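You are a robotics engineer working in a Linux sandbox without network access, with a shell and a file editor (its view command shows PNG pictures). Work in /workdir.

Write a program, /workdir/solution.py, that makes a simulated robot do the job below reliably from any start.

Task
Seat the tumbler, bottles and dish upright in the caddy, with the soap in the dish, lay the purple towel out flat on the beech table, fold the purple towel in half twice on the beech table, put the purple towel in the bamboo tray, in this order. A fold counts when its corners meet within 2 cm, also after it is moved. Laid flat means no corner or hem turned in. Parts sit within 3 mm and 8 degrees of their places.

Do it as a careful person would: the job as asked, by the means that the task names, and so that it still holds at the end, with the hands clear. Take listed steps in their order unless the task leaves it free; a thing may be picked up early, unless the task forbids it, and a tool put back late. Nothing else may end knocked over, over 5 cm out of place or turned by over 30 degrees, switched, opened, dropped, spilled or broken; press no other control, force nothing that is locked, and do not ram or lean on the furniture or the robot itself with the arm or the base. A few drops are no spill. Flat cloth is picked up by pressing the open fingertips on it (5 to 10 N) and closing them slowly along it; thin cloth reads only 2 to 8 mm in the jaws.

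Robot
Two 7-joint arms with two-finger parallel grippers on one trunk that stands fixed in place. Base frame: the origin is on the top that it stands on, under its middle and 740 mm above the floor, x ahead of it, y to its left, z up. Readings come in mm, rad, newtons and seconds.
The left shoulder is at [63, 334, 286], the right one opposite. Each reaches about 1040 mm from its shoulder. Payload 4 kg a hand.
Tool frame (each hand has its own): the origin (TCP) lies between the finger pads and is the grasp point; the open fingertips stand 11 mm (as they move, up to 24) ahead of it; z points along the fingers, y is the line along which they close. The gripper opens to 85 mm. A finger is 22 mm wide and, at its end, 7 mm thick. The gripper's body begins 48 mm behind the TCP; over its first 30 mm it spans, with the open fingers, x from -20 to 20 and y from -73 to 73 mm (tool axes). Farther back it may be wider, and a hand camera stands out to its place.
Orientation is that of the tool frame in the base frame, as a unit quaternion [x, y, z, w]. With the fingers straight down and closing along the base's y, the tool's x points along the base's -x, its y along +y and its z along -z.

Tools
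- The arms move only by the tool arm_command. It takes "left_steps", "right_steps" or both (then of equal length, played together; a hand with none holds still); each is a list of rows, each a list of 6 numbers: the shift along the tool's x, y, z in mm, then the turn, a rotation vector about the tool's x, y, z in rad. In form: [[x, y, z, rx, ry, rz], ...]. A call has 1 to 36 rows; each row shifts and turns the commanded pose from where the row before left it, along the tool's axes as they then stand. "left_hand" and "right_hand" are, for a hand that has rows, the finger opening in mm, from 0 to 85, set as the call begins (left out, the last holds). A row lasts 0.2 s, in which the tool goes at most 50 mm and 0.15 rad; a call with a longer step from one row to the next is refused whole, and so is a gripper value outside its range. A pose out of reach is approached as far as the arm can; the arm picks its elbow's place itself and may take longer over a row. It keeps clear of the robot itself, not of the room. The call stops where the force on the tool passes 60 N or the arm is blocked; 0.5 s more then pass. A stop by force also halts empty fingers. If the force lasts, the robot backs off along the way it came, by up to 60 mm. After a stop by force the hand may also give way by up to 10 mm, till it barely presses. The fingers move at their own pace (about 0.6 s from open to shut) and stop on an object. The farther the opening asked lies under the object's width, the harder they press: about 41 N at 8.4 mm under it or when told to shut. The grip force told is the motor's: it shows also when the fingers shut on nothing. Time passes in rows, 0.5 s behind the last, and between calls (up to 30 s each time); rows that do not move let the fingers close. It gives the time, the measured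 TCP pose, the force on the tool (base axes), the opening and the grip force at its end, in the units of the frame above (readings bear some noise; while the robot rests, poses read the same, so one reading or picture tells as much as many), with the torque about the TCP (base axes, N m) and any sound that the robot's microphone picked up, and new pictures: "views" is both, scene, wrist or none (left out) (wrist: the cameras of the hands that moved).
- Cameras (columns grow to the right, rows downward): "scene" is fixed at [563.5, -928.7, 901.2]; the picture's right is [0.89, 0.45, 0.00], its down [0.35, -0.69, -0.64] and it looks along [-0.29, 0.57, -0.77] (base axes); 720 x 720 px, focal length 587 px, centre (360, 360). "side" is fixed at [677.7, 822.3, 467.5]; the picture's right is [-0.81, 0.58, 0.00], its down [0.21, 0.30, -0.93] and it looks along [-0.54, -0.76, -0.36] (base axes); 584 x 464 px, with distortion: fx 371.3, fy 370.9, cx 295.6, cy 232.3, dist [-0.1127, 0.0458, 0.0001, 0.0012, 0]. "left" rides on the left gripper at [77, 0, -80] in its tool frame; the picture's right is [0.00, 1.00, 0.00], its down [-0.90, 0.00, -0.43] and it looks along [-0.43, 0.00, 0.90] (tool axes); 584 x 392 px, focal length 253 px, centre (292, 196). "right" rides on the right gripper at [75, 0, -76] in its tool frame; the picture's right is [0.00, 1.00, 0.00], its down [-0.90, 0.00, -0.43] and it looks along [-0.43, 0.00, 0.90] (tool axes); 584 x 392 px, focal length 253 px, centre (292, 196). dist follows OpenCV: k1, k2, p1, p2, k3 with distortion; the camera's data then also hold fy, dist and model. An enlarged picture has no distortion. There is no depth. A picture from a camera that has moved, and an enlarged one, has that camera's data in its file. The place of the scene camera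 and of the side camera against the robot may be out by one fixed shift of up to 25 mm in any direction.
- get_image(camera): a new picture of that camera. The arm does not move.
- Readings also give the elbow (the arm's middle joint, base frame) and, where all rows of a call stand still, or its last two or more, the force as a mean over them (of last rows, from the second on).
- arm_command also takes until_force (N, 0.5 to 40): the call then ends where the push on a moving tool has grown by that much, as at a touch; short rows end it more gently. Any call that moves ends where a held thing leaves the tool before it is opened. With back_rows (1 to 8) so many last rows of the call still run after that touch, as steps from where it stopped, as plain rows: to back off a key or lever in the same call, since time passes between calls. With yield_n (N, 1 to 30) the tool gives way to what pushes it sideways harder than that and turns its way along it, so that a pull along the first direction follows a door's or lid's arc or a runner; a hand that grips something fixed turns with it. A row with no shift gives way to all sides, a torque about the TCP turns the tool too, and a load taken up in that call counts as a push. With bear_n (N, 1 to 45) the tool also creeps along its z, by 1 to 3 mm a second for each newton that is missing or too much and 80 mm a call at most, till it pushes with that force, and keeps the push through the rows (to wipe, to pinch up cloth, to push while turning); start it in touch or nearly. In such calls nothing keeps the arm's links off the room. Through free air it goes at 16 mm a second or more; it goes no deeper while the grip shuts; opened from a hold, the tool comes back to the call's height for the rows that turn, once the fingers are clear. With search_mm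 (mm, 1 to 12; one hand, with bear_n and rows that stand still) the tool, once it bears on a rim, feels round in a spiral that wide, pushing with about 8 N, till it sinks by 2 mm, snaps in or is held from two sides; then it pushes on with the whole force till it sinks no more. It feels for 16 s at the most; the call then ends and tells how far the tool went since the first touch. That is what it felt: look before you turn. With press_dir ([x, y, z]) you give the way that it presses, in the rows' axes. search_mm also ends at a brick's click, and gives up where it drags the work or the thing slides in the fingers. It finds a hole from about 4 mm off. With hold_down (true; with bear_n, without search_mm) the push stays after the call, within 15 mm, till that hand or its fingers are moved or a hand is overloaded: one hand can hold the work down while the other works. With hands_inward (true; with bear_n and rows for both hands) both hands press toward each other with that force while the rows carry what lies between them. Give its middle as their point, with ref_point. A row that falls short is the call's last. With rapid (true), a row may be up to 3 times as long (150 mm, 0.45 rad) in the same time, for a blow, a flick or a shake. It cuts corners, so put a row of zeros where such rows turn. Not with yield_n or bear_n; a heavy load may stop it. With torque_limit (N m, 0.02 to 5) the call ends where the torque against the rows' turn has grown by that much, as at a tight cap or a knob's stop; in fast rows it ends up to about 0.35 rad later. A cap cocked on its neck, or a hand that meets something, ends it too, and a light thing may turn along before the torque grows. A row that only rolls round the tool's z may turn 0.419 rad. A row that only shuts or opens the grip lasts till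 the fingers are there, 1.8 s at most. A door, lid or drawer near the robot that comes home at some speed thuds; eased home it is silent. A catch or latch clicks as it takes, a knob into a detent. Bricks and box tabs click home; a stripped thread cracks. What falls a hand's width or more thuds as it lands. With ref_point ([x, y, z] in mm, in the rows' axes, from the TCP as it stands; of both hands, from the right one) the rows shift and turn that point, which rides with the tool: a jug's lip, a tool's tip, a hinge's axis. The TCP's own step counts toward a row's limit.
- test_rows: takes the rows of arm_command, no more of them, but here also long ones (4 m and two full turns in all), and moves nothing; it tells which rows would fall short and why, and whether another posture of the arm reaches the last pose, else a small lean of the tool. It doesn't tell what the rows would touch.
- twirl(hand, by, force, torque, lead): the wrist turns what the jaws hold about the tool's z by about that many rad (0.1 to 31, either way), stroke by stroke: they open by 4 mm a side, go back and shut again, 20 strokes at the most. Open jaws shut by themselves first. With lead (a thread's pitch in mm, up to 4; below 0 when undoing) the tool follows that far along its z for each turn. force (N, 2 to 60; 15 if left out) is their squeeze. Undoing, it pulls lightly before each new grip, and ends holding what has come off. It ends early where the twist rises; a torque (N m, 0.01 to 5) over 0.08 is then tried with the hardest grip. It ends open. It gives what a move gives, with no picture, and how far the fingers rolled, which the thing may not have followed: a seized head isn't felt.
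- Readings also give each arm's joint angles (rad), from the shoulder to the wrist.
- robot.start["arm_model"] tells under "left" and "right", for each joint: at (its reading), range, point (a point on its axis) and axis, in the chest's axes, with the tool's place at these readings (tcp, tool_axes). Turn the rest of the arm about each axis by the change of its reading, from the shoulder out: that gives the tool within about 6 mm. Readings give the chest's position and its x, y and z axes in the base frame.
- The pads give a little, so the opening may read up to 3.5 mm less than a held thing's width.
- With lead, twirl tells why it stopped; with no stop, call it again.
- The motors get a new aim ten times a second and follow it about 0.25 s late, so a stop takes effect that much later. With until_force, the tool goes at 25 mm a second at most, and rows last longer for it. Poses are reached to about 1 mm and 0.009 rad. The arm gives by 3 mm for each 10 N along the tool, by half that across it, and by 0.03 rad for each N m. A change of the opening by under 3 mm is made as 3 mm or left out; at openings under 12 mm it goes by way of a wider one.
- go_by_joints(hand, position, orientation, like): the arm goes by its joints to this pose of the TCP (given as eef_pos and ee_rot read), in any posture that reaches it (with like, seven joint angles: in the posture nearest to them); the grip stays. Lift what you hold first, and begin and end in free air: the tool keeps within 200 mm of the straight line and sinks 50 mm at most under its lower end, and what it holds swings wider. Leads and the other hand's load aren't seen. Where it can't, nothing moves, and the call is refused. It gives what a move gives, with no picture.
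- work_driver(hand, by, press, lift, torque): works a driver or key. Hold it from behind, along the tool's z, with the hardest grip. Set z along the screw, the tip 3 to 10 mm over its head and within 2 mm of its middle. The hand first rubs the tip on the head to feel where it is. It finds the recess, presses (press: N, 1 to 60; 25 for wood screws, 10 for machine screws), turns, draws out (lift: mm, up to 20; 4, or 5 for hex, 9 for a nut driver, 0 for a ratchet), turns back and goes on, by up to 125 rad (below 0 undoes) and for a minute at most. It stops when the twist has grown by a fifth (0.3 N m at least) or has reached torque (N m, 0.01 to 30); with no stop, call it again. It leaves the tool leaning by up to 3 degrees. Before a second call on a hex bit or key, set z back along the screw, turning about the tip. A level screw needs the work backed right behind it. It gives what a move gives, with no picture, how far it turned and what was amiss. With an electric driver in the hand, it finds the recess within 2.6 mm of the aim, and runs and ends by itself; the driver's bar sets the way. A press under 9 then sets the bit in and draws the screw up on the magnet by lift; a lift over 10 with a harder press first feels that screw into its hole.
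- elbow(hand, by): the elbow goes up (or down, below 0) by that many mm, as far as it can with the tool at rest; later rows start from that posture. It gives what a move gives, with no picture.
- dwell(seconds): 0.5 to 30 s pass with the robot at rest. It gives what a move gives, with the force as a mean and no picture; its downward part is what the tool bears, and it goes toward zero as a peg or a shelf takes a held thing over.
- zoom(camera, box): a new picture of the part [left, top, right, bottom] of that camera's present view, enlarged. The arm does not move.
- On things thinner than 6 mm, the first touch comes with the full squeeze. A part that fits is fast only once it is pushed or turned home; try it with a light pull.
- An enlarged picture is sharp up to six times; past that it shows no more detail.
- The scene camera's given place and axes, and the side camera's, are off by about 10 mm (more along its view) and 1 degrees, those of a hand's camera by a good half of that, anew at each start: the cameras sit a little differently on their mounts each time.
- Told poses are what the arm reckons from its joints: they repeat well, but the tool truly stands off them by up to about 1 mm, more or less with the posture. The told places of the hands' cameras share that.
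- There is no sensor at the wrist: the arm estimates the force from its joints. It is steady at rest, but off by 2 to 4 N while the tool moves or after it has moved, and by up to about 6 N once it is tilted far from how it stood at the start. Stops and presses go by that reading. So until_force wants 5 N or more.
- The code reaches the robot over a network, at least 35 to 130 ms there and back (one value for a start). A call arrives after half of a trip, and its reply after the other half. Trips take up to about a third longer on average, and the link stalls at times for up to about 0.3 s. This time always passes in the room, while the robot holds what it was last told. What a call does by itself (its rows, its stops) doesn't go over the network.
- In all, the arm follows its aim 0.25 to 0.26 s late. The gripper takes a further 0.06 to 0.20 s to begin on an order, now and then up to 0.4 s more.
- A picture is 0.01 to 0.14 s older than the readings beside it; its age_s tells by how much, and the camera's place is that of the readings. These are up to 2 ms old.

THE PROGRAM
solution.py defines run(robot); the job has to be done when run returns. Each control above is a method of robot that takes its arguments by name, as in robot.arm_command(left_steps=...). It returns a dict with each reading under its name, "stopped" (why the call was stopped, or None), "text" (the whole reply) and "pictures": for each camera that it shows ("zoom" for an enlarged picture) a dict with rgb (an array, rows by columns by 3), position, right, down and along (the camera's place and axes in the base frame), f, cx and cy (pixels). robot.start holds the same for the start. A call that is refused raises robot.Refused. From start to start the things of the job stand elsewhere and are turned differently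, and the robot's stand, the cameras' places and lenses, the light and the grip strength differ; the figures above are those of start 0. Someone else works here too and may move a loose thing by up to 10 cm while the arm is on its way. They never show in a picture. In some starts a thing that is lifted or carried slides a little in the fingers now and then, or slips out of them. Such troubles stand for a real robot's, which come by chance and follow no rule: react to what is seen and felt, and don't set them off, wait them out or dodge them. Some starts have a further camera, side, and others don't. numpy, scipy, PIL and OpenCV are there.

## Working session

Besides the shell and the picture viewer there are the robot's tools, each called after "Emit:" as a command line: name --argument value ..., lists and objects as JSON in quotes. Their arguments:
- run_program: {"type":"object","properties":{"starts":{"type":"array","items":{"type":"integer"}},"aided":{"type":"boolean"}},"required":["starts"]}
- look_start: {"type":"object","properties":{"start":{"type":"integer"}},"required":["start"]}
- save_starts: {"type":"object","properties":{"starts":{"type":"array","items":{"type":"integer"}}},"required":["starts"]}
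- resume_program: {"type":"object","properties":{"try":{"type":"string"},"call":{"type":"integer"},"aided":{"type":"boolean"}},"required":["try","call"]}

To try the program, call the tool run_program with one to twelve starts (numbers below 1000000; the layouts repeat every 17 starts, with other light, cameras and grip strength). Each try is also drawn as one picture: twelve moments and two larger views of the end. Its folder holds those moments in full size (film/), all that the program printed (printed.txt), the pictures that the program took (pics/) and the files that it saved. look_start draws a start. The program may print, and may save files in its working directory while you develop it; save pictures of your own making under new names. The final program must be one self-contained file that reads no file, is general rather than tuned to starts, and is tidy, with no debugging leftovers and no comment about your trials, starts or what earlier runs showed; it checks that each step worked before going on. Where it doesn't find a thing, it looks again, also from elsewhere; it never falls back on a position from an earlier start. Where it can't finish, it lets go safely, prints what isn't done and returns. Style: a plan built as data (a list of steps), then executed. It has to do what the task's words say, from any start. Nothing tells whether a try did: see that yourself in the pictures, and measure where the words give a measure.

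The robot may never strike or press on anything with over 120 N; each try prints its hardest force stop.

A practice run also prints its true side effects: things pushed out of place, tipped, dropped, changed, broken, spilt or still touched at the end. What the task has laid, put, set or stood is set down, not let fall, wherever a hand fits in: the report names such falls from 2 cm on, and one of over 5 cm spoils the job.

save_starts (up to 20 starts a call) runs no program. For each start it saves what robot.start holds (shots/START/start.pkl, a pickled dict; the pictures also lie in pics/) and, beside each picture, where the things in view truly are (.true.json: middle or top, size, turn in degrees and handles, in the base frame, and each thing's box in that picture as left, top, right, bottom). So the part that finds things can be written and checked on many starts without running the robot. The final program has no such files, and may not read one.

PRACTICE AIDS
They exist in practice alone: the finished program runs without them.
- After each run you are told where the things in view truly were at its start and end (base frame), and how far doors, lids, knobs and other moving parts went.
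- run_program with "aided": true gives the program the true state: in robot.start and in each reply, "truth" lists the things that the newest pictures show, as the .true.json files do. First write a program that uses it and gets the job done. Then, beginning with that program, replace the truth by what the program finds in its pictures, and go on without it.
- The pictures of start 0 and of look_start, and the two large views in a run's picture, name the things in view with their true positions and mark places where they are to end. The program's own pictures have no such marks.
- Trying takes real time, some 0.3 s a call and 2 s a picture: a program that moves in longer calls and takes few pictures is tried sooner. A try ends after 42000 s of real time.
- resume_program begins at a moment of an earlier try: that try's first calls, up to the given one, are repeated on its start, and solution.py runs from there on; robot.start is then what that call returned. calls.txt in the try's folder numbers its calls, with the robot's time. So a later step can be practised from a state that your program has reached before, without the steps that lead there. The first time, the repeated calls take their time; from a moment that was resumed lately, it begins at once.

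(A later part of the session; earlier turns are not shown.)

```bash
cd /workdir; cat dev/p4_plan.py; cat dev/p2a_see.py
```

```text
# ---------------------------------------------------------------- the plan

# A step of the job. `is_done` checks its result, and `recover` frees the hands after trouble. A step that
# `builds_on` the one before needs that one's result to hold when it is tried again.
Step = namedtuple('Step', 'name act is_done recover tries builds_on', defaults=[False])
SETBACKS = (Trouble, ArithmeticError, LookupError, ValueError, cv2.error)     # the others come of useless pictures
TIME_LIMIT = 1600.    # seconds
CALIBRATION_SPOTS = {RIGHT: np.array([350., -480., 380.]), LEFT: np.array([380., 60., 380.])}


def make_plan(arms):
    caddy, towel = CaddyWork(arms), TowelWork(arms)
    return [
        Step('calibrate the hand cameras', partial(arms.calibrate, CALIBRATION_SPOTS), arms.is_calibrated, arms.lift_clear, 3),
        Step('find the caddy and its parts', caddy.measure_up, caddy.is_measured, arms.lift_clear, 3),
        *[Step(f'seat part {count} of 6 in the caddy', caddy.seat_next, partial(caddy.has_seated, count), caddy.recover, 8)
          for count in range(1, 7)],
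        Step('find the tray', lambda: towel.mark_out(caddy.caddy), towel.has_lane, arms.lift_clear, 3),
        Step('lay the towel out flat', towel.spread, towel.is_flat, towel.put_down, 30),
        Step('fold the towel in half', towel.fold_lengthwise, towel.is_halved, towel.put_down, 8, builds_on=True),
        Step('fold the towel in half again', towel.fold_across, towel.is_quartered, towel.put_down, 8, builds_on=True),
        Step('put the towel in the tray', towel.put_in, towel.is_in_tray, towel.put_down, 6, builds_on=True),
        Step('free the view of the caddy', towel.park_both, towel.is_parked, arms.lift_clear, 3),
        Step('see that the parts still sit in the caddy', caddy.look_over, partial(caddy.has_seated, 6), caddy.recover, 4),
        Step('take the hands clear', towel.park_both, towel.is_parked, arms.lift_clear, 3)]


def holds(step):
    try:
        return step.is_done()
    except SETBACKS as trouble:
        print(f'Check of "{step.name}": {trouble}')
        return False


def execute(plan, clock):
    """Carries out the steps, each till its check holds. Returns those that could not be done."""
    index, tries = 0, Counter()
    while index < len(plan) and tries[index] < plan[index].tries and clock() < TIME_LIMIT:
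        step = plan[index]
        tries[index] += 1
        try:
            step.act()
        except SETBACKS as trouble:
            print(f'Step "{step.name}": {trouble}')
            NOTE('TROUBLE', trouble)
            with suppress(*SETBACKS):
                step.recover()
        if holds(step):
            print(f'{clock():.0f} s, done: {step.name}')
            index += 1
            continue
        while plan[index].builds_on and not holds(plan[index - 1]):
            index -= 1
    return plan[index:]


def run(robot):
    arms = Arms(robot)
    undone = execute(make_plan(arms), lambda: arms.state['time'])
    if undone:
        arms.lift_clear()
        print('Not done: ' + '; '.join(step.name for step in undone) + '.')
    else:
        print('The job is done.')

# ---------------------------------------------------------------- seeing the caddy and its parts

def loop(size, corner, height, at=(0., 0.)):
    """Points round a level rectangle with rounded corners."""
    ways = direction(np.arange(3.75, 360, 7.5)).T
    return lifted(np.sign(ways) * (np.divide(size, 2) - corner) + corner * ways + at, height)


def ring(diameter, height, at=(0., 0.)):
    return loop((diameter, diameter), diameter / 2, height, at)


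# A convex piece of a thing. Its tint weighs the logarithms of red, green and blue against the table's and is at
# least `least` on the piece. A piece with a `ridge` is a bright rim that wide, and not a filled shape.
Piece = namedtuple('Piece', 'points tint least ridge', defaults=[0.])
# A kind of thing, with the origin in the middle of its foot.
Kind = namedtuple('Kind', 'name size corner pieces')

WHITENESS, BRIGHTNESS = (-0.25, 0, 1), (0.5, 0.5, 0)
SMALL_RINGS, BIG_RING, DISH_SEAT = [(-25.6, 16.), (10.4, -16.), (46.4, 16.)], (105.2, 0.), (-94.2, 0.)
PLATE, DISH_FLOOR = 12., 5.

CADDY = Kind('caddy', (290, 74, 32), 2, [
    Piece(ring(59.8, 30, BIG_RING), BRIGHTNESS, -0.7, 3.),
    *[Piece(ring(35.5, 32, at), BRIGHTNESS, -0.7, 3.) for at in SMALL_RINGS],
    Piece(loop((81.8, 59.9), 0.5, 22, DISH_SEAT), BRIGHTNESS, -0.7, 3.5)])
TRAY = Kind('tray', (300, 200, 35), 2, [Piece(loop((294, 194), 3, 35), BRIGHTNESS, -0.7, 5.)])
MOUTH = Piece(ring(48, 87), (0, -0.6, -0.4), 0.3)
TUMBLER = Kind('tumbler', (54, 54, 88), 27, [
    Piece(np.vstack([ring(51, 0), ring(54, 2), ring(54, 86.5)]), (-1, 0.6, 0.4), 0.2), MOUTH])
BOTTLE = Kind('bottle', (30, 30, 82), 15, [
    Piece(np.vstack([ring(26, 0), ring(30, 2), ring(30, 61), ring(23, 66)]), (1.2, -0.5, -0.6), 0.25),
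    Piece(np.vstack([ring(20, 66), ring(20, 82)]), WHITENESS, 0.05)])
DISH = Kind('dish', (76, 54, 18), 8, [
    Piece(np.vstack([loop((76, 54), 8, 17), loop((74, 52), 7, 18)]), WHITENESS, 0.15)])
SOAP = Kind('soap', (58, 38, 28), 4, [
    Piece(np.vstack([loop((58 - 2 * inset, 38 - 2 * inset), 4.1 - inset, z)
                     for inset, z in ((4, 0), (1.2, 1.2), (0, 4), (0, 24), (1.2, 26.8), (4, 28))]), (1, -1.7, 0.8), 0.14)])


class Thing(namedtuple('Thing', 'kind position axes sunk', defaults=[-1.])):
    """A thing of some kind where it is; up to the height `sunk` it is hidden in a seat."""

    def place(self, points):
        return self.position + np.asarray(points, float) @ self.axes.T

    @property
    def seated(self):
        return self.sunk > 0

    @property
    def points(self):
        return self.place(np.vstack([piece.points for piece in self.kind.pieces]))

    @property
    def showing(self):
        points = np.vstack([piece.points for piece in self.kind.pieces])
        return self.place(np.maximum(points, (-np.inf, -np.inf, self.sunk)))

    @property
    def middle(self):
        return self.place((0, 0, self.kind.size[2] / 2))

    @property
    def tilt(self):
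        return np.degrees(np.arccos(np.clip(self.axes[2, 2], -1, 1)))

    @property
    def stance(self):
        """0 for a thing that stands, 1 for one that lies on its side and 2 for one on its head."""
        return int(self.tilt > 50) + int(self.tilt > 130)

    def moved(self, shift, rotation, pivot):
        return self._replace(position=pivot + shift + rotation @ (self.position - pivot), axes=rotation @ self.axes)

    def carried(self, before, after):
        """Where the thing is once what carries it, a tool's pose or another thing, has gone from one place to another."""
        return self.moved(after.position - before.position, after.axes @ before.axes.T, before.position)

    def same(self, other):
        return other.kind is self.kind and length(other.middle - self.middle) < 28

    def distance(self, points):
        """How far points lie from the upright prism that holds the thing."""
        local = np.abs((points - self.middle) @ self.axes) - np.divide(self.kind.size, 2)
        aside = length(np.maximum(local[..., :2] + self.kind.corner, 0)) - self.kind.corner
        return np.hypot(np.maximum(aside, 0), np.maximum(local[..., 2], 0))


def resting(kind, spot, yaw, along, up):
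    """A thing on a level spot, with one of its own axes pointing the way of `yaw` and another up."""
    axes = turn((0, 0, yaw)) @ np.array([along, np.cross(up, along), up])
    return Thing(kind, spot + np.abs(up) @ kind.size / 2 * UP - kind.size[2] / 2 * axes[:, 2], axes)


def contour(view, thing, piece, count=64):
    """Points of a piece, in the thing's frame, that lie on its outline in a view, and the outward normals there."""
    pixels = view.pixel(thing.place(piece.points))
    order = cv2.convexHull(pixels.astype(np.float32), returnPoints=False)[:, 0]
    order = np.r_[order, order[0]]
    sides = np.diff(pixels[order], axis=0)
    arc = np.r_[0, np.cumsum(length(sides))]
    spots = (np.arange(count) + 0.5) / count * arc[-1]
    points = np.column_stack([np.interp(spots, arc, column) for column in piece.points[order].T])
    return points, -across(unit(sides[np.searchsorted(arc, spots) - 1]))


def find_edges(view, thing, piece, reach):
    """Looks for a piece's outline within `reach` mm. Returns the points in view, their normals (over the error to be
    expected), the pixels where they show, and whether they do."""
    points, normals = contour(view, thing, piece)
    pixels = view.pixel(thing.place(points))
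    facing = piece is not MOUTH or unit(view.origin - thing.place(points[0])) @ thing.axes[:, 2] > 0.15
    shown = view.clear(pixels) & (points[:, 2] > thing.sunk) & facing
    points, normals, pixels = points[shown], normals[shown], pixels[shown]
    scale = view.focal / length(thing.place(piece.points.mean(axis=0)) - view.origin)
    offsets = np.linspace(-1, 1, 25) * reach * scale
    width = max(1.3, offsets[1] - offsets[0], piece.ridge * scale)
    image = view.tinted(piece.tint)

    def profile(shift):
        return sample(image, pixels[:, None] + (offsets + shift)[:, None] * normals[:, None])

    if piece.ridge:
        inside = np.mean([profile(shift * width) for shift in (-0.35, -0.12, 0.12, 0.35)], axis=0)
        outside = [profile(shift * width) for shift in (-1, 1)]
        contrast = np.where(inside > np.max(outside, axis=0) - 0.08, inside - np.mean(outside, axis=0), 0)
    else:
        inside = profile(-width)
        contrast = inside - profile(width)
    contrast = np.where(inside > piece.least, contrast, 0)
    best = np.argmax(contrast * np.exp(-np.linspace(-0.7, 0.7, 25) ** 2), axis=1)
    peak = contrast[np.arange(len(best)), best]
    near = np.abs(offsets - offsets[best, None]) < 1.5 * width
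    weights = np.maximum(contrast - 0.6 * peak[:, None], 0) * near + 1e-9 * near
    found = pixels + (weights @ offsets / weights.sum(axis=1))[:, None] * normals
    return points, normals / (0.3 + 0.3 * scale), found, (peak > 0.1) & (best > 0) & (best < 24)


def fit(thing, views, doubt=(10, 10, 10, 10, 10, 15), reaches=(8, 5, 3, 2), parts=()):
    """Moves a thing till its edges lie on those in the views. Returns it and the share of its edges that then do.

    `doubt` tells how far it may well be shifted and turned; six further doubts let the views' camera shift and turn
    on its mount as well. The `parts` may hide it, and those that are seated move with it.
    """
    fix, movers = views[0].fix, [thing] + [part for part in parts if part.seated]

    def changed(change):
        amounts = change * doubt
        for view in views if len(doubt) > 6 else ():
            view.refit(fix + amounts[6:])
        return [mover.moved(thing.axes @ amounts[:3], turn(thing.axes @ amounts[3:6]), thing.middle) for mover in movers]

    def misses(change):
        trials = changed(change)
        return np.concatenate([np.sum((view.pixel(trials[index].place(points)) - found) * normals, axis=1)
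                               for view, index, (points, normals, found, _) in edges])

    change, steps = np.zeros(len(doubt)), np.eye(len(doubt))
    for reach in reaches:
        trials = changed(change)
        screens = [part.showing for part in trials[1:] + [part for part in parts if not part.seated]]
        edges = [(view, index, find_edges(view if index else view.without(screens), trial, piece, reach))
                 for view in views for index, trial in enumerate(trials) for piece in trial.kind.pieces]
        valid = np.concatenate([edge[3] for *_, edge in edges])
        if valid.sum() < 20:
            return changed(0 * change)[0], 0.
        trust = np.concatenate([np.where(edge[3], 0.05 if index else 0.15, 0) for _, index, edge in edges])
        for spread in (reach, reach / 2, reach / 2):
            errors = misses(change)
            slopes = np.column_stack([(misses(change + 0.01 * step) - errors) / 0.01 for step in steps])
            weighted = slopes.T * (trust / (1 + (errors / spread) ** 2) ** 2)
            change -= np.linalg.solve(weighted @ slopes + steps, weighted @ errors + change)
    return changed(change)[0], np.mean(valid & (np.abs(misses(change)) < 2))


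def colours(view):
    """Which pixels have the colour of each kind of part."""
    red, green, blue = (view.tinted(tint) for tint in np.eye(3))
    teal = green - red > 0.5
    pink = (red + blue - 2 * green > 0.17) & (red > -0.32) & (np.abs(blue - red - 0.13) < 0.21)
    white = (blue > 0.08) & (blue - red > 0.2) & ~teal
    orange = 2.3 * red - green - blue > 0.6
    filled = {name: ndimage.binary_fill_holes(ndimage.binary_closing(mask, iterations=2))
              for name, mask in ((TUMBLER.name, teal), (DISH.name, white), (BOTTLE.name, white | orange))}
    return filled | {SOAP.name: ndimage.binary_closing(pink, iterations=2)}


TABLE_GRID = np.stack(np.meshgrid(np.arange(-100., 600, 2), np.arange(-850., 500, 2)), axis=-1)


def patches(views, masks, height, least):
    """The middles and long ways of the patches at a height that fall within the mask in each view that shows them."""
    pixels = [view.pixel(lifted(TABLE_GRID, height)) for view in views]
    shown = np.array([view.clear(p) for view, p in zip(views, pixels)])
    within = np.array([cv2.remap(mask.astype(np.uint8), p.astype(np.float32), None, cv2.INTER_NEAREST) > 0
                       for mask, p in zip(masks, pixels)])
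    labels, _ = ndimage.label((shown.sum(axis=0) > 1) & np.all(within | ~shown, axis=0))
    for label in np.flatnonzero(4 * np.bincount(labels.ravel())[1:] > least) + 1:
        points = TABLE_GRID[labels == label]
        middle, sizes, angle = cv2.minAreaRect(points.astype(np.float32))
        if max(sizes) < 130:
            yield np.array(middle), angle + 90 * (sizes[1] > sizes[0])


# How the parts may rest: the kind, which of its axes lie along its outline and point up, the height of the face that
# shows from above, and that face's least area.
RESTS = [(TUMBLER, X, UP, 94, 900), (TUMBLER, X, -UP, 94, 900), (TUMBLER, UP, X, 35, 2000), (TUMBLER, -UP, X, 35, 2000),
         (BOTTLE, X, UP, 89, 80), (BOTTLE, UP, X, 20, 1000), (BOTTLE, -UP, X, 20, 1000), (DISH, X, UP, 24, 2200),
         (SOAP, X, UP, 33, 1000), (SOAP, X, Y, 43, 800), (SOAP, Y, X, 63, 500)]


def right_way_round(part, views):
    """The tumbler with its mouth at the darker end; an end that no view shows counts as middling dark."""
    def darkness(tumbler):
        end = tumbler.place(ring(30, TUMBLER.size[2]))
        shades = [np.median(sample(view.tinted(MOUTH.tint), view.pixel(end))) for view in views
                  if unit(view.origin - end[0]) @ tumbler.axes[:, 2] > 0.2 and view.clear(view.pixel(end)).all()]
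        if DEBUG: DEBUG('dark', tumbler, np.round(shades, 2).tolist())
        return np.median(shades or [0.55])
    return max((part, part.moved(0, turn(180 * part.axes[:, 0]), part.middle)), key=darkness) if part.kind is TUMBLER else part


def find_parts(views, rises, kind=None):
    """The parts, or those of a kind, that the views show resting at these heights, each as it fits them best."""
    masks, found = [colours(view) for view in views], []
    for (sort, along, up, height, least), rise in product([rest for rest in RESTS if kind is None or rest[0] is kind], rises):
        for middle, yaw in patches(views, [mask[sort.name] for mask in masks], height + rise, least):
            found.append(fit(resting(sort, np.r_[middle, rise + 4], yaw, along, up), views, reaches=(12, 8, 5, 3)))
    parts = []
    for part, share in sorted(found, key=lambda pair: -pair[1]):
        if DEBUG: DEBUG('found', part, share)
        taken = any(p.kind is part.kind and length(p.middle - part.middle) < 0.9 * part.kind.size[1] for p in parts)
        if share > 0.45 and abs(abs(part.tilt - 90) - 45) > 20 and not taken:
            parts.append(part)
    return [right_way_round(part, views) for part in parts]


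def find_rims(kind, views, parts=()):
    """The caddy or tray as it fits the views best, and how well: its bright rims are sought in a plan of the views."""
    plans = []
    views = [view.without(part.showing for part in parts) for view in views]
    for view in views:
        pixels = view.pixel(lifted(TABLE_GRID, kind.size[2] + 3))
        plan = cv2.remap(view.tinted(BRIGHTNESS), pixels.astype(np.float32), None, cv2.INTER_LINEAR)
        ridges = cv2.GaussianBlur(plan, (0, 0), 0.7) - cv2.GaussianBlur(plan, (0, 0), 2.2)
        plans.append(np.clip(ridges, -0.06, 0.06) * view.clear(pixels, 10))
    plan, guesses = np.mean(plans, axis=0).astype(np.float32), []
    for yaw in range(0, 360, 2):
        rims = np.zeros((181, 181), np.float32)
        for piece in kind.pieces[:4]:
            cv2.polylines(rims, [np.int32(8 * (piece.points @ turn((0, 0, yaw)).T + 180)[:, :2])], True, 1, shift=4)
        _, score, _, (column, row) = cv2.minMaxLoc(cv2.filter2D(plan, -1, rims / rims.sum()))
        guesses.append((score, yaw, *TABLE_GRID[row, column]))
    return max((fit(Thing(kind, np.array([x, y, 3.]), turn((0, 0, yaw))), views, (8, 8, 4, 4, 2, 4))
                for _, yaw, x, y in sorted(guesses)[-3:]), key=lambda pair: pair[1])
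DEBUG = None
```

```bash
cd /workdir; cat dev/p2_caddy.py
```

```text
# ---------------------------------------------------------------- filling the caddy

COUNTS = ((TUMBLER, 1), (BOTTLE, 3), (DISH, 1), (SOAP, 1))
GRIP_HEIGHT = {TUMBLER.name: 52., BOTTLE.name: 42., DISH.name: 8.5, SOAP.name: 14.}     # of the fingertips over the foot
SEAT_DEPTH = {TUMBLER.name: 18., BOTTLE.name: 20., DISH.name: 10., SOAP.name: 13.}
SEAT_DOUBT = (3, 3, 5, 2, 2, 3)
FINGER_ROOM, SQUEEZE, LOOK_HEIGHT = 16., 6., 215.
# Angles between the tool and a part's axis, the best first, by the part's stance before and after it is moved.
PITCHES = {(0, 0): (0, 12, 22, 30, 38), (1, 0): (45, 54, 63, 72), (1, 1): (90, 78, 102, 66, 114, 54, 126, 45, 135),
           (2, 1): (135, 126, 117, 144)}
SURVEY_SPOTS = [[(250, -395), (450, -395), (450, -585), (250, -585)],
                [(120, -600), (330, -680), (520, -500), (330, -450), (250, -200), (450, -200)]]

# A way to move a part: the width it is held across, the tool's poses where it takes it and where it sets it down,
# and how high over these it carries it: as low as it can.
Transfer = namedtuple('Transfer', 'cost part seat width pick place lifts')
LIFTS = sorted(product((30, 60, 90, 120, 170), (45, 75, 105, 155)), key=sum)


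def fingers(opening):
    """Each finger as balls, in the tool's frame."""
    tip, half = finger_reach(opening), opening / 2
    return [np.vstack([*[balls((x, side * (half + 5), tip - 5), (x, side * (half + 8), -15), 5.5) for x in (-5.5, 5.5)],
                       balls((0, side * (half + 15), -20), (0, side * (32 + half / 2), -55), 14)]) for side in (-1, 1)]


def is_round(kind):
    return kind.size[0] == kind.size[1]


def is_on_edge(part):
    return abs(part.axes[2, 1]) > 0.7 and not is_round(part.kind)


def grip_widths(part, seats):
    """The widths that a part can be held across; the walls of the dish's seat leave only its long sides free."""
    long, short, _ = part.kind.size
    walled = part.kind is DISH and any(thing.seated for thing in [part, *seats])
    return [long] if is_on_edge(part) else [short] if long == short or part.stance or walled else [short, long]


def grip_on(part, width, spin, pitch):
    """The tool's pose for holding a part across a width, spun about the part's axis and pitched away from it."""
    axes = turn((0, 0, spin + 90 * (width > part.kind.size[1]))) @ turn((0, pitch, 0)) @ TOOL_DOWN
    if part.stance:
        tip = 0.62 * part.kind.size[2] * UP + (12 - 11 * abs(axes[2, 2])) * axes[:, 2]
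    else:
        tip = (GRIP_HEIGHT[part.kind.name] + 11 * abs(axes[2, 0])) * UP + 8 * is_round(part.kind) * axes[:, 2] * (1, 1, 0)
    return tip - finger_reach(width) * axes[:, 2], axes


def tool_at(thing, grip):
    return pose_of(thing.place(grip[0]), thing.axes @ grip[1])


def way_out(part):
    return UP if part.stance else part.axes[:, 2]


def misfit(part, seat):
    """The turn that sets a part as its seat wants it."""
    upright = Rotation.align_vectors([seat.axes[:, 2]], [part.axes[:, 2]])[0].as_matrix()
    twist = 0 if is_round(part.kind) else wrap(2 * bearing(upright @ part.axes[:, 0] @ seat.axes)) / 2
    return turn(-twist * seat.axes[:, 2]) @ upright


def sits_in(part, seat):
    error = (part.middle - seat.middle) @ seat.axes
    angle = np.degrees(Rotation.from_matrix(misfit(part, seat)).magnitude())
    return length(error[:2]) < (2.6 if part.kind is SOAP else 6) and abs(error[2]) < 4 and angle < 7


class CaddyWork:
    """Finds the caddy and its parts with the right hand's camera, and seats the parts with that hand."""

    def __init__(self, arms):
        self.arms, self.caddy, self.parts, self.views = arms, None, [], []
        self.measured = False   # whether the caddy's place is known closely
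        self.touched = False    # whether any part has been taken up yet
        self.way_back = None    # where the part in the jaws was taken
        self.outermost = 0.     # the y up to which there is known to be table

    # ---- looking

    def view_from(self, spot, height, yaw, points=None):
        inward = SHOULDER[RIGHT][:2] - spot
        self.go(self.arms.reachable(RIGHT, (*spot, height), yaw, lean=max(0, 320 - length(inward)) / 5 * unit(inward)))
        return self.arms.view(RIGHT, points)

    def nearest_first(self, spots):
        return min(spots, spots[::-1], key=lambda s: length(s[0] - self.arms.position(RIGHT)[:2]))

    def look_at(self, points, heights=(LOOK_HEIGHT, LOOK_HEIGHT)):
        """Enlarged views of some points from either side."""
        middle = points.mean(axis=0)[:2]
        facing = heading(RIGHT, middle)
        middle = middle + max(0, 220 - length(middle - SHOULDER[RIGHT][:2])) * direction(facing)
        spots = self.nearest_first([middle + side * direction(facing + 90) for side in (-125, 125)])
        return [self.view_from(spot, height, facing + 180, points) for spot, height in zip(spots, heights)]

    def side_views(self):
        """Two views with the caddy lying across them."""
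        middle, along = self.caddy.position[:2], unit(self.caddy.axes[:2, 0])
        along = along * np.sign(along @ (middle - SHOULDER[RIGHT][:2]))
        middle = middle + max(0, 270 - length(middle - SHOULDER[RIGHT][:2])) * along
        yaw = easier_yaw(RIGHT, middle, bearing(along) + 90)
        spots = self.nearest_first([middle - 35 * direction(yaw) + 45 * along, middle + 95 * direction(yaw) - 25 * along])
        return [self.view_from(spot, 240, yaw, self.caddy.place((0, 0, 55) + CUBE * (145, 37, 50))) for spot in spots]

    def go(self, pose, opening=None):
        """Moves the hand to a pose, over all that stands on the table."""
        path = []
        if self.arms.position(RIGHT)[2] > LOOK_HEIGHT - 10 and not self.way_back:
            self.arms.straighten(RIGHT)
        for low in (p for p in (self.arms.pose(RIGHT), pose) if p.position[2] < LOOK_HEIGHT - 30):
            highs = [Pose(np.r_[low.position[:2], LOOK_HEIGHT - 15], low.yaw, share * low.lean) for share in (1, 0.75, 0.5, 0.25)]
            path.append(next((p for p in highs if reach_margin(RIGHT, p.position, p.axes) > -12), highs[0]))
        if opening is None and not self.way_back:
            opening = WIDE_OPEN
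        self.arms.move({RIGHT: path + [pose]}, rest=1, openings={RIGHT: opening} if opening else None)

    def survey(self):
        """Finds the caddy, the parts that sit in it and the loose parts anew."""
        found = []
        for spots in SURVEY_SPOTS:
            self.views = []
            for spot in self.nearest_first(spots):
                self.go(self.arms.reachable(RIGHT, (*spot, 340), 90))
                self.views.append(self.arms.view(RIGHT))
            found += find_parts(self.views, (0, 18, 34) if self.touched else (0,))
            self.parts = self.pick_out(self.seated() + found)
            located = self.touched and self.inspect()
            if not located:
                caddy, share = find_rims(CADDY, self.views, found)
                if share > 0.3:
                    self.take_caddy(caddy)
                    located = not self.touched or self.inspect()
            self.parts = self.pick_out(self.seated() + self.loose() + found)
            self.outermost = min([self.outermost] + [part.middle[1] for part in self.parts])
            NOTE('survey', self.caddy, located, *self.parts)
            if located and len(self.parts) == 6:
                return
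        if not located:
            raise Trouble('the caddy was not found')

    @staticmethod
    def pick_out(found):
        """As many parts of each kind as there are to be, the first ones first, none of them twice."""
        parts = []
        for part in found:
            if not any(part.same(p) for p in parts):
                parts.append(part)
        return [part for kind, count in COUNTS for part in [p for p in parts if p.kind is kind][:count]]

    def inspect(self, drag=np.zeros(3)):
        """Finds the caddy again, which may have been dragged, and what sits in it. Returns whether it was there."""
        views = self.side_views()
        if not self.refit_caddy(views, (6, 6, 2, 3, 1.5, 3), [share * drag for share in (0, 0.5, 1)[:1 + int(length(drag))]]):
            return False
        for index in range(6):
            seat = self.seats()[index]
            part, share = fit(seat, views, SEAT_DOUBT)
            part = right_way_round(part, views)
            NOTE('seat', part, share)
            expected = any(seat.same(p) for p in self.parts)
            self.parts = self.others(seat)
            if share > (0.3 if expected else 0.45):
                slack = (part.middle - seat.middle) @ seat.axes * (1, 1, 0) * (seat.kind is DISH)
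                self.parts.append(seat._replace(position=seat.place(np.clip(slack, -1.2, 1.2))) if sits_in(part, seat)
                                  else part._replace(sunk=-1.))
        return True

    def measure_up(self):
        """Surveys the table, then refines the caddy's place and the camera's mount together from near and far."""
        self.arms.move({LEFT: self.arms.reachable(LEFT, (400, 300, 330), 180)})
        self.survey()
        views = list(self.views)
        for middle in (-60, 60):
            views += self.look_at(self.caddy.place((middle, 0, 25) + CUBE * (85, 37, 0)), (165, 250))
        for spin in (-80, 80):
            views.append(self.close_view(spin))
        self.caddy, share = fit(self.caddy, views, (5, 5, 4, 4, 2, 2, 3, 3, 3, 0.4, 0.4, 0.3), (5, 3, 2, 2), self.parts)
        if share < 0.4:
            raise Trouble('the caddy is not where it was seen')
        self.arms.lenses[RIGHT].refit(views[0].fix)
        self.measured = True

    def is_measured(self):
        return self.measured and len(self.parts) == 6

    def has_seated(self, count):
        return len(self.seated()) >= count and not self.way_back

    def look_over(self):
        """Looks whether all the parts still sit in the caddy; once one is known not to, seats it again."""
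        self.arms.obstacles = TRUNK_SHAPE
        if not self.has_seated(6):
            self.seat_next()
        elif not self.inspect():
            raise Trouble('the caddy is not where it was')

    def close_view(self, spin):
        spot = max((self.caddy.place((x, 0, 0))[:2] for x in (-60, 60)), key=lambda p: length(p - SHOULDER[RIGHT][:2]))
        yaw = heading(RIGHT, spot) + 180 + spin
        self.go(self.arms.reachable(RIGHT, (*(spot + 30 * direction(yaw)), 150), yaw))
        return self.arms.view(RIGHT, self.caddy.points)

    def take_caddy(self, caddy):
        self.parts = [part.carried(self.caddy, caddy) if part.seated else part for part in self.parts]
        self.caddy = caddy

    def refit_caddy(self, views, doubt, shifts=(0,)):
        """Returns whether the views show the caddy near its known place, or that place with one of the shifts."""
        fits = []
        for shift in shifts:
            guess = self.caddy._replace(position=self.caddy.position + shift)
            parts = [part.carried(self.caddy, guess) if part.seated else part for part in self.parts]
            fits.append(fit(guess, views, doubt, (12, 8, 5, 3, 2)[doubt[0] < 5:], parts))
        caddy, share = max(fits, key=lambda pair: pair[1])
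        NOTE('caddy', caddy, share)
        if share > 0.4:
            self.take_caddy(caddy)
        return share > 0.4

    def measure(self, part):
        """Takes a close look at a part that is to be moved."""
        if part.seated:
            return part
        views = self.look_at(part.middle + 55 * CUBE)
        fitted, share = fit(part, views)
        for rival in filter(part.same, find_parts(views, (0, 18), part.kind) if share < 0.75 and self.touched else ()):
            rival, its_share = fit(rival, views)
            if its_share > share + 0.1:
                fitted, share = rival, its_share
        fitted = right_way_round(fitted, views)
        if fitted.tilt < 3.5:
            level = Rotation.align_vectors([UP], [fitted.axes[:, 2]])[0].as_matrix()
            fitted, share = fit(fitted.moved(0, level, fitted.middle), views, (3, 3, 3, 0, 0, 3), reaches=(3, 2))
        NOTE('part', fitted, share)
        if share < 0.4:
            raise Trouble(f'the {part.kind.name} is not where it was')
        self.parts = self.others(part) + [fitted]
        return fitted

    # ---- what goes where

    def seats(self):
        """Each part's place, as that part standing in it."""
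        spots = [(TUMBLER, BIG_RING), *[(BOTTLE, at) for at in SMALL_RINGS], (DISH, DISH_SEAT)]
        seats = [Thing(kind, self.caddy.place((*at, PLATE)), self.caddy.axes, SEAT_DEPTH[kind.name] + 3) for kind, at in spots]
        dish = next((part for part in self.seated() if part.kind is DISH), seats[-1])
        return seats + [Thing(SOAP, dish.place(DISH_FLOOR * UP), dish.axes, SEAT_DEPTH[SOAP.name] + 3)]

    def seated(self):
        return [part for part in self.parts if part.seated]

    def loose(self):
        return [part for part in self.parts if not part.seated]

    def others(self, part):
        return [p for p in self.parts if not part.same(p)]

    def waiting(self):
        """The loose parts with a seat to go to, in the order that lets a hand lean over seats that are still empty."""
        nearness = [length(self.caddy.place((*at, 0))[:2] - SHOULDER[RIGHT][:2]) for at in (BIG_RING, DISH_SEAT)]
        order = ['tumbler', 'bottle', 'dish', 'soap'] if nearness[0] < nearness[1] else ['dish', 'soap', 'bottle', 'tumbler']
        return sorted((part for part in self.loose() if self.free_seats(part)),
                      key=lambda p: (self.caddy.distance(p.position) > 6, order.index(p.kind.name), -p.stance, -p.position[1]))

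    def free_seats(self, part):
        if part.kind is SOAP and not any(p.kind is DISH for p in self.seated()):
            return []
        return [seat for seat in self.seats() if seat.kind is part.kind and not any(seat.same(p) for p in self.others(part))]

    def resting_places(self, part):
        """Where a part could be stood, or a lying one laid another way round: the most open spots that are level."""
        others, size = self.others(part) + [self.caddy], part.kind.size
        spots = [np.array([x, y, 0.]) for x in range(300, 481, 45) for y in np.arange(self.outermost, -400, 35)]
        for spot in sorted(spots, key=lambda s: -min(p.distance(s + 20 * UP) for p in others))[:8]:
            shades = np.median([sample(view.tinted(BRIGHTNESS), view.pixel(spot + ring(size[0] + 30, 3)))
                                for view in self.views], axis=0)
            for spin in (0, 90, 45, 135)[:1 if is_round(part.kind) else 4] if np.ptp(shades) < 0.5 else ():
                yield resting(part.kind, spot, heading(RIGHT, spot) + spin, X, UP)
            for yaw in range(0, 360, 45) if part.stance else ():
                yield resting(part.kind, spot, yaw, UP, Y if is_on_edge(part) else X)

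    # ---- planning

    def room(self, pose, opening, things, load=None):
        """How far the hand, and any load, stay off some things and the table in a pose; below zero if it cannot be had."""
        axes, (elbow, wrist) = pose.axes, elbow_and_wrist(RIGHT, pose.position, pose.axes)
        if (reach_margin(RIGHT, pose.position, axes) < -12 or unit(wrist - elbow) @ axes[:, 2] > 0.95
                or max(abs(last_joint(RIGHT, pose)), abs(wrist_twist(RIGHT, pose.position, pose.yaw))) > 160):
            return -1.
        shape = np.vstack([*fingers(opening), HAND_BODY])
        shape[:, :3] = pose.position + shape[:, :3] @ axes.T
        gaps = [gap(shape, self.arms.obstacles) - 5, np.min((shape[:, 2] - shape[:, 3])[-len(HAND_BODY):]) - 10]
        shape = np.vstack([shape, balls(wrist, elbow, 46)])
        if load:
            gaps.append(load.points[:, 2].min() - 12)
            shape = np.vstack([shape, np.pad(load.points[::4], ((0, 0), (0, 1)))])
        return min(gaps + [np.min(thing.distance(shape[:, :3]) - shape[:, 3]) for thing in things])

    def holds(self, part, width, pitch, thing, others):
        """The best tool poses, each with its cost, in which the open hand holds a part that rests as `thing` does."""
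        beside = [p for p in others + [self.caddy] if p.kind not in (CADDY, DISH) or p.distance(thing.position) > 6]
        found = []
        for spin in range(0, 360, 15 if is_round(part.kind) and thing.stance != 1 else 180):
            pose, room = tool_at(thing, grip_on(part, width, spin, pitch)), 12.
            for rise in (0, 25, 60):
                if room > 0:
                    room = min(room, self.room(offset(pose, rise * way_out(thing)), min(width + FINGER_ROOM, WIDE_OPEN), beside))
            if room > 1.5:
                found.append((60 / room + abs(last_joint(RIGHT, pose)) / 20, pose))
        return sorted(found, key=lambda pair: pair[0])[:3]

    @staticmethod
    def carrying(transfer):
        """The tool's poses as it carries a part from over where it was to over its seat."""
        ends = zip((transfer.pick, transfer.place), (transfer.part, transfer.seat), transfer.lifts)
        return between(RIGHT, *(offset(pose, lift * way_out(thing)) for pose, thing, lift in ends), 12)

    def plan(self, part, seats, others):
        """The best way to bring a part into one of the seats past the other parts, or None."""
        if not seats or part.stance and seats[0].seated and not is_round(part.kind):    # the fingers would meet the rim
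            return None
        transfers = []
        pitches = PITCHES.get((part.stance, seats[0].stance), ())
        for width, pitch in product(grip_widths(part, seats), dict.fromkeys(size * sign for size in pitches for sign in (1, -1))):
            awkward = abs(abs(pitch) - pitches[0]) / 3 + (width - part.kind.size[1]) / 2
            if any(transfer.cost < 10 + awkward for transfer in transfers):
                continue
            picks = self.holds(part, width, pitch, part, others)
            for seat in seats if picks else ():
                transfers += [Transfer(cost + more + awkward, part, seat, width, pick, place, None)
                              for (cost, pick), (more, place) in product(picks, self.holds(part, width, pitch, seat, others))]
        for transfer, margin, lifts in product(sorted(transfers, key=lambda t: t.cost), (13, 8), LIFTS):
            transfer = transfer._replace(lifts=lifts)
            if all(self.room(pose, transfer.width, others + [self.caddy], part.carried(transfer.pick, pose)) > margin
                   for pose in self.carrying(transfer)[1:-1]):
                return transfer
        return None

    def detour(self, part, seats, others):
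        """A way to set a part down so that it can be seated from there, or at least stood up."""
        places = list(self.resting_places(part))
        for goals in (seats, [p for p in places if part.stance and not p.stance][:1]):
            ways = []
            for place in places:
                there = goals and self.plan(part, [place], others)
                onward = there and self.plan(place, goals, others)
                if onward:
                    ways.append(there._replace(cost=there.cost + 2 * onward.cost))
                    if ways[-1].cost < 65:
                        break
            if ways:
                return min(ways, key=lambda way: way.cost)
        return None

    def seat_is_open(self, part, others):
        """Whether the hand could hold the part in one of its seats with ease."""
        standing = part._replace(axes=np.eye(3))
        return any(cost < 40 for seat in self.free_seats(part) for pitch in (0, 22, -22, 30, -30)
                   for cost, _ in self.holds(standing, part.kind.size[1], pitch, seat, others))

    def way_in(self, part, seats):
        """A transfer that seats a part or brings it a step nearer to that, and what carries it out."""
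        transfer = self.plan(part, seats, self.others(part))
        return (transfer, self.insert) if transfer else (seats and self.detour(part, seats, self.others(part)), self.set_down)

    def way_off(self, part, first, crowded):
        """A transfer that takes a part away from a crowded spot where it hinders the first one, and what carries it out."""
        others = self.others(part)
        seats = [seat for seat in self.free_seats(part)
                 if not part.seated and self.seat_is_open(first, [p for p in others if not first.same(p)] + [seat])]
        transfer, finish = self.way_in(part, seats)
        if transfer:
            return transfer, finish
        places = [place for place in self.resting_places(part) if place.stance == min(part.stance, 1)
                  and length(place.middle - crowded) > length(part.middle - crowded) + 40]
        return self.plan(part, places, others), self.set_down

    def next_move(self):
        """The next transfer on the way to seating the first part in the order, and what carries it out."""
        first = self.measure(self.waiting()[0])
        transfer, finish = self.way_in(first, self.free_seats(first))
        shut_in = not self.seat_is_open(first, self.others(first)) and self.seat_is_open(first, [])
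        crowded = (self.free_seats(first)[0] if shut_in else first).middle
        for neighbour in sorted(self.others(first), key=lambda part: length(part.middle - crowded)):
            if not transfer and (not neighbour.seated or shut_in and is_round(neighbour.kind)):
                transfer, finish = self.way_off(self.measure(neighbour), first, crowded)
        NOTE('plan', transfer)
        if not transfer:
            raise Trouble(f'the hand finds no way to move the {first.kind.name}')
        return transfer, finish

    # ---- moving a part

    def seat_next(self):
        """Seats one more part; if the hand cannot get at that one, it moves it or its neighbours first."""
        count = len(self.seated())
        for _ in range(6):
            if not self.waiting():
                raise Trouble('no loose part was found')
            transfer, finish = self.next_move()
            finish(transfer, self.pick(transfer))
            if len(self.seated()) > count:
                return
        raise Trouble('no further part went into a seat')

    def pick(self, transfer):
        """Takes hold of the part if it is still there. Returns where it is in the tool's frame."""
        arms, part, pick = self.arms, transfer.part, transfer.pick
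        width, out = transfer.width, way_out(part)
        self.go(offset(pick, 55 * out), width + FINGER_ROOM)
        seen, share = fit(part, [self.hand_view(part.middle + 50 * CUBE)], (4, 4, 4, 2, 2, 3))
        NOTE('above', seen, share)
        if share < 0.35 or length(seen.middle - part.middle) > 5:
            raise Trouble(f'the {part.kind.name} has been moved')
        arms.move({RIGHT: [offset(pick, 12 * out), pick]}, step=5, until_force=9)
        if length(arms.position(RIGHT) - pick.position) > 7:
            raise Trouble(f'the fingers met something beside the {part.kind.name}')
        arms.grip({RIGHT: width - SQUEEZE})
        NOTE('grip', arms.opening(RIGHT), arms.state['right_grip_force'])
        self.parts = self.others(part)
        self.way_back, self.touched = arms.pose(RIGHT), True
        self.check_grip(transfer)
        held = part.moved(-arms.position(RIGHT), arms.axes(RIGHT).T, arms.position(RIGHT))
        return held._replace(position=held.position - (0, held.middle[1], 0), sunk=-1.)

    def check_grip(self, transfer):
        if abs(self.arms.opening(RIGHT) - transfer.width) > 5 or self.arms.state['right_grip_force'] < 5:
            raise Trouble(f'the {transfer.part.kind.name} is not in the jaws')

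    def hand_view(self, points):
        arms = self.arms
        shapes = [(finger[:, None, :3] + finger[:, None, 3:] * CUBE).reshape(-1, 3) for finger in fingers(arms.opening(RIGHT))]
        return arms.view(RIGHT, points).without(arms.position(RIGHT) + shape @ arms.axes(RIGHT).T for shape in shapes)

    def set_down(self, transfer, held):
        """Sets the held part down on the table."""
        arms = self.arms
        arms.move({RIGHT: self.carrying(transfer) + [offset(transfer.place, 25 * UP)]}, step=30, rest=1)
        self.check_grip(transfer)
        arms.move({RIGHT: [offset(transfer.place, rise * UP) for rise in (23, -5)]}, step=2, until_force=6)
        self.parts.append(transfer.seat._replace(position=transfer.seat.position + arms.position(RIGHT) - transfer.place.position))
        self.let_go(transfer.width + FINGER_ROOM)

    def insert(self, transfer, held):
        """Lines the held part up with its seat by sight, and lowers it in."""
        arms, kind = self.arms, held.kind
        index = int(np.argmin([length(seat.middle - transfer.seat.middle) + 99 * (seat.kind is not kind) for seat in self.seats()]))
        depth = SEAT_DEPTH[kind.name]
        hover = offset(transfer.place, (depth + 16) * way_out(transfer.seat))
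        arms.move({RIGHT: self.carrying(transfer) + [hover]}, step=30, rest=1)
        self.check_grip(transfer)
        part = held.moved(arms.position(RIGHT), arms.axes(RIGHT), np.zeros(3))
        views, doubt = [self.hand_view(self.caddy.points).without([part.points])], (2, 2, 0.5, 0.5, 0.3, 1)
        if kind is SOAP:    # the hand and the seated parts hide most of the caddy
            dish = next(p for p in self.seated() if p.kind is DISH)
            self.take_caddy(self.caddy.carried(dish, fit(dish, views, doubt)[0]))
        elif not self.refit_caddy(views, doubt):
            raise Trouble('the caddy is not where it was')
        seat = self.seats()[index]
        rotation, up = misfit(part, seat), seat.axes[:, 2]
        goal = pose_of(seat.position + rotation @ (arms.position(RIGHT) - part.position), rotation @ arms.axes(RIGHT))
        goal = SPOIL(goal, up)
        arms.move({RIGHT: offset(goal, (depth + 8) * up)}, step=5, swing=4, rest=1)
        NOTE('entry', (arms.position(RIGHT) - goal.position) @ seat.axes, held.moved(arms.position(RIGHT), arms.axes(RIGHT), np.zeros(3)))
        arms.move({RIGHT: [offset(goal, rise * up) for rise in (depth + 5, 0)]}, step=2, until_force=6)
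        NOTE('short', (arms.position(RIGHT) - goal.position) @ seat.axes)
        if (arms.position(RIGHT) - goal.position) @ up > 0.45 * depth:
            reply = arms.call('arm_command', right_steps=[[0.] * 6], bear_n=8, search_mm=6, press_dir=(-up @ arms.axes(RIGHT)).tolist())
            NOTE('searched', (arms.position(RIGHT) - goal.position) @ seat.axes, reply['text'][:330].replace('\n', ' '))
            if is_round(kind) and (arms.position(RIGHT) - goal.position) @ up > 0.5 * depth:
                arms.move({RIGHT: offset(goal, (depth + 16) * up)}, step=15)
                raise Trouble(f'the {kind.name} does not go into its seat')
        drag = (arms.position(RIGHT) - goal.position) * (1, 1, 0)
        self.let_go(transfer.width + FINGER_ROOM - 4, up)
        self.parts.append(seat)
        if not self.inspect(drag):
            raise Trouble('the caddy is not where it was')

    def let_go(self, opening, up=UP):
        arms = self.arms
        arms.grip({RIGHT: opening})
        self.way_back = None
        arms.move({RIGHT: [offset(arms.pose(RIGHT), rise * up) for rise in (20, 60)]}, step=20)

    def recover(self):
        """Puts anything in the jaws back where it was taken, and surveys the table again."""
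        arms, back = self.arms, self.way_back
        if back and arms.state['right_grip_force'] > 5:
            if length(arms.position(RIGHT) - back.position) > 10:
                self.go(offset(back, 35 * UP))
                arms.move({RIGHT: back}, step=3, until_force=7)
        if back:
            self.let_go(min(arms.opening(RIGHT) + FINGER_ROOM + SQUEEZE, WIDE_OPEN))
        arms.move({RIGHT: offset(arms.pose(RIGHT), max(0, 160 - arms.position(RIGHT)[2]) * UP)})
        self.survey()


def NOTE(*a): pass
def SPOIL(goal, up): return goal
```

```bash
cd /workdir; cat dev/seq.py; cat dev/ld.py; for s in 98 100 102 104 106; do echo "== $s"; cat runs/039_start$s/printed.txt; done
```

```text
# seq.py RUNDIR t0 t1 [cols size]: montage of the downward towel pictures between two times -> /tmp/v.png
import sys,glob,json,os,cv2,numpy as np
def pictures(d):
    calls=[l.split() for l in open(d+'/calls.txt')]; calls=[c for c in calls if c[3] in('get_image','zoom')]
    fs=[f for f in sorted(glob.glob(d+'/pics/*.png')) if not os.path.basename(f).startswith('000')]
    return [(int(c[0]),float(c[1]),f,json.load(open(f[:-4]+'.json'))) for c,f in zip(calls,fs)]
if __name__=='__main__':
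    ims=[]; S=int(os.environ.get('S',250)); cols=int(os.environ.get('C',8))
    for a in sys.argv[1:]:
        d,t0,t1=a.split(':'); d='/workdir/runs/'+d
        for n,t,f,j in pictures(d):
            if not float(t0)<=t<=float(t1) or (j['along'][2]>-0.5)!=bool(os.environ.get('LEVEL')): continue
            im=cv2.imread(f); l=np.log(cv2.GaussianBlur(im,(0,0),0.8).astype(np.float32)+8)
            m=cv2.morphologyEx(((l[...,0]+l[...,2]-2*l[...,1]>0.35)&(l[...,0]>l[...,2])).astype(np.uint8),cv2.MORPH_OPEN,np.ones((5,5),np.uint8))
            ys,xs=np.nonzero(m)
            if len(ys)<300: continue
            cx,cy=(xs.min()+xs.max())/2,(ys.min()+ys.max())/2; r=max(np.ptp(xs),np.ptp(ys))/2*1.08+6; k=S/(2*r)
            c=cv2.warpAffine(im,np.array([[k,0,S/2-k*cx],[0,k,S/2-k*cy]]),(S,S),flags=cv2.INTER_AREA)
            c=np.clip(c*(235./np.percentile(im[m>0].max(1),99.5)),0,255).astype(np.uint8)
            cv2.putText(c,f"{d.split('start')[1]} t{t:.0f} c{n} {os.path.basename(f)[:5]}",(3,14),0,0.5,(0,255,255),1); ims.append(c)
    W=np.zeros(((len(ims)+cols-1)//cols*S,cols*S,3),np.uint8)
    for k,i in enumerate(ims): W[k//cols*S:k//cols*S+S,k%cols*S:k%cols*S+S]=i
    cv2.imwrite(os.environ.get('O','/tmp/v.png'),W)
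# loads the library parts and saved pictures for offline work
import pickle,glob,sys,os,numpy as np,cv2
exec(''.join(open('/workdir/dev/'+f).read() for f in ('p1_core.py','p2a_see.py','p2_caddy.py','p3_towel.py','p4_plan.py') if os.path.exists('/workdir/dev/'+f)))
np.set_printoptions(precision=1,suppress=True,linewidth=200)
def load(f,fix=None):
    d=pickle.load(open(f,'rb')); h=d.get('camera') or {'r':'right','l':'left'}[os.path.basename(f)[0]]
    if h in HANDS: v=View(d,Rotation.from_quat(d['last'][h+'_ee_rot']).as_matrix(),np.zeros(6) if fix is None else d['fix'][h] if fix is True else fix)
    else: v=View(d,np.eye(3),np.zeros(6))
    if 'colour' in d and h in HANDS: v.table_colour=d['colour'][h]
    v.d=d; v.hand=h; v.truth=d.get('truth') or d['last'].get('truth') or []
    return v
def towel(v): return next((np.array(t['own_corners']) for t in v.truth if 'own_corners' in t),None)

KINDS={'caddy':CADDY,'tumbler':TUMBLER,'bottle':BOTTLE,'dish':DISH,'soap':SOAP}
def err(p,truth):
    T=[t for t in truth if t['name'].split()[-1]==p.kind.name]
    if not T: return 'no truth'
    t=min(T,key=lambda t:length(t['centre']-p.middle)); e=p.middle-t['centre']
    s=f"{p.kind.name[:4]} e({e[0]:.1f},{e[1]:.1f},{e[2]:.1f}) tilt {p.tilt:.1f}/{t['tilt']}"
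    if p.kind.size[0]!=p.kind.size[1]: s+=f" yaw {wrap(2*(bearing(p.axes[:,1])-t['yaw']))/2:.1f}"
    return s
def draw(v,things):
    im=v.rgb.copy()
    for p in things:
        for pc in p.kind.pieces:
            pts,n,found,ok=find_edges(v,p,pc,2)
            for q,o in zip(v.pixel(p.place(pts)),ok): cv2.circle(im,tuple(np.int32(q*16)),12,(0,255,0) if o else (255,0,0),-1,16,4)
    return im
def true_thing(t):
    k=KINDS[t['name'].split()[-1]]; R=turn((0,0,t['yaw']+90))
    if t['tilt']==90: R=turn((0,0,t['yaw']+90))@turn((0,90,0))
    return Thing(k,np.array(t['centre'])-k.size[2]/2*R[:,2],R)
== 98
16 s, done: calibrate the hand cameras
57 s, done: find the caddy and its parts
Step "seat part 1 of 6 in the caddy": the tumbler has been moved
Step "seat part 1 of 6 in the caddy": stopped in row 5 (right hand): the held thing left the tool; the commanded pose is now the measured one
142 s, done: seat part 1 of 6 in the caddy
176 s, done: seat part 2 of 6 in the caddy
204 s, done: seat part 3 of 6 in the caddy
233 s, done: seat part 4 of 6 in the caddy
267 s, done: seat part 5 of 6 in the caddy
295 s, done: seat part 6 of 6 in the caddy
303 s, done: find the tray
464 s, done: lay the towel out flat
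665 s, done: lay the towel out flat
705 s, done: fold the towel in half
903 s, done: lay the towel out flat
942 s, done: fold the towel in half
Step "lay the towel out flat": no two opposite corners were caught
Step "lay the towel out flat": no two opposite corners were caught
Step "lay the towel out flat": no corner lies next to the held one
Not done: lay the towel out flat; fold the towel in half; fold the towel in half again; put the towel in the tray; free the view of the caddy; see that the parts still sit in the caddy; take the hands clear.
== 100
16 s, done: calibrate the hand cameras
124 s, done: find the caddy and its parts
156 s, done: seat part 1 of 6 in the caddy
231 s, done: seat part 2 of 6 in the caddy
261 s, done: seat part 3 of 6 in the caddy
292 s, done: seat part 4 of 6 in the caddy
339 s, done: seat part 5 of 6 in the caddy
368 s, done: seat part 6 of 6 in the caddy
377 s, done: find the tray
555 s, done: lay the towel out flat
595 s, done: fold the towel in half
853 s, done: lay the towel out flat
897 s, done: fold the towel in half
948 s, done: fold the towel in half again
1004 s, done: put the towel in the tray
1007 s, done: free the view of the caddy
1013 s, done: see that the parts still sit in the caddy
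1016 s, done: take the hands clear
The job is done.
== 102
16 s, done: calibrate the hand cameras
57 s, done: find the caddy and its parts
93 s, done: seat part 1 of 6 in the caddy
168 s, done: seat part 2 of 6 in the caddy
204 s, done: seat part 3 of 6 in the caddy
230 s, done: seat part 4 of 6 in the caddy
258 s, done: seat part 5 of 6 in the caddy
Step "seat part 6 of 6 in the caddy": stopped in row 4 (right hand): the held thing left the tool; the commanded pose is now the measured one
Step "seat part 6 of 6 in the caddy": stopped in row 6 (right hand): the held thing left the tool; the commanded pose is now the measured one
Step "seat part 6 of 6 in the caddy": no loose part was found
Step "seat part 6 of 6 in the caddy": no loose part was found
Step "seat part 6 of 6 in the caddy": no loose part was found
Step "seat part 6 of 6 in the caddy": no loose part was found
Step "seat part 6 of 6 in the caddy": no loose part was found
Step "seat part 6 of 6 in the caddy": no loose part was found
Not done: seat part 6 of 6 in the caddy; find the tray; lay the towel out flat; fold the towel in half; fold the towel in half again; put the towel in the tray; free the view of the caddy; see that the parts still sit in the caddy; take the hands clear.
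== 104
16 s, done: calibrate the hand cameras
59 s, done: find the caddy and its parts
89 s, done: seat part 1 of 6 in the caddy
119 s, done: seat part 2 of 6 in the caddy
148 s, done: seat part 3 of 6 in the caddy
177 s, done: seat part 4 of 6 in the caddy
208 s, done: seat part 5 of 6 in the caddy
237 s, done: seat part 6 of 6 in the caddy
245 s, done: find the tray
415 s, done: lay the towel out flat
Step "lay the towel out flat": no corner lies next to the held one
Step "lay the towel out flat": no two opposite corners were caught
Step "lay the towel out flat": no corner lies next to the held one
Step "lay the towel out flat": no corner lies next to the held one
Step "lay the towel out flat": the way is not clear
Step "lay the towel out flat": the left hand fell short of [ 102. -174.   35.]
Not done: lay the towel out flat; fold the towel in half; fold the towel in half again; put the towel in the tray; free the view of the caddy; see that the parts still sit in the caddy; take the hands clear.
== 106
16 s, done: calibrate the hand cameras
57 s, done: find the caddy and its parts
86 s, done: seat part 1 of 6 in the caddy
113 s, done: seat part 2 of 6 in the caddy
142 s, done: seat part 3 of 6 in the caddy
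170 s, done: seat part 4 of 6 in the caddy
197 s, done: seat part 5 of 6 in the caddy
227 s, done: seat part 6 of 6 in the caddy
235 s, done: find the tray
405 s, done: lay the towel out flat
448 s, done: fold the towel in half
498 s, done: fold the towel in half again
Step "lay the towel out flat": no corner lies next to the held one
Not done: lay the towel out flat; fold the towel in half; fold the towel in half again; put the towel in the tray; free the view of the caddy; see that the parts still sit in the caddy; take the hands clear.
```

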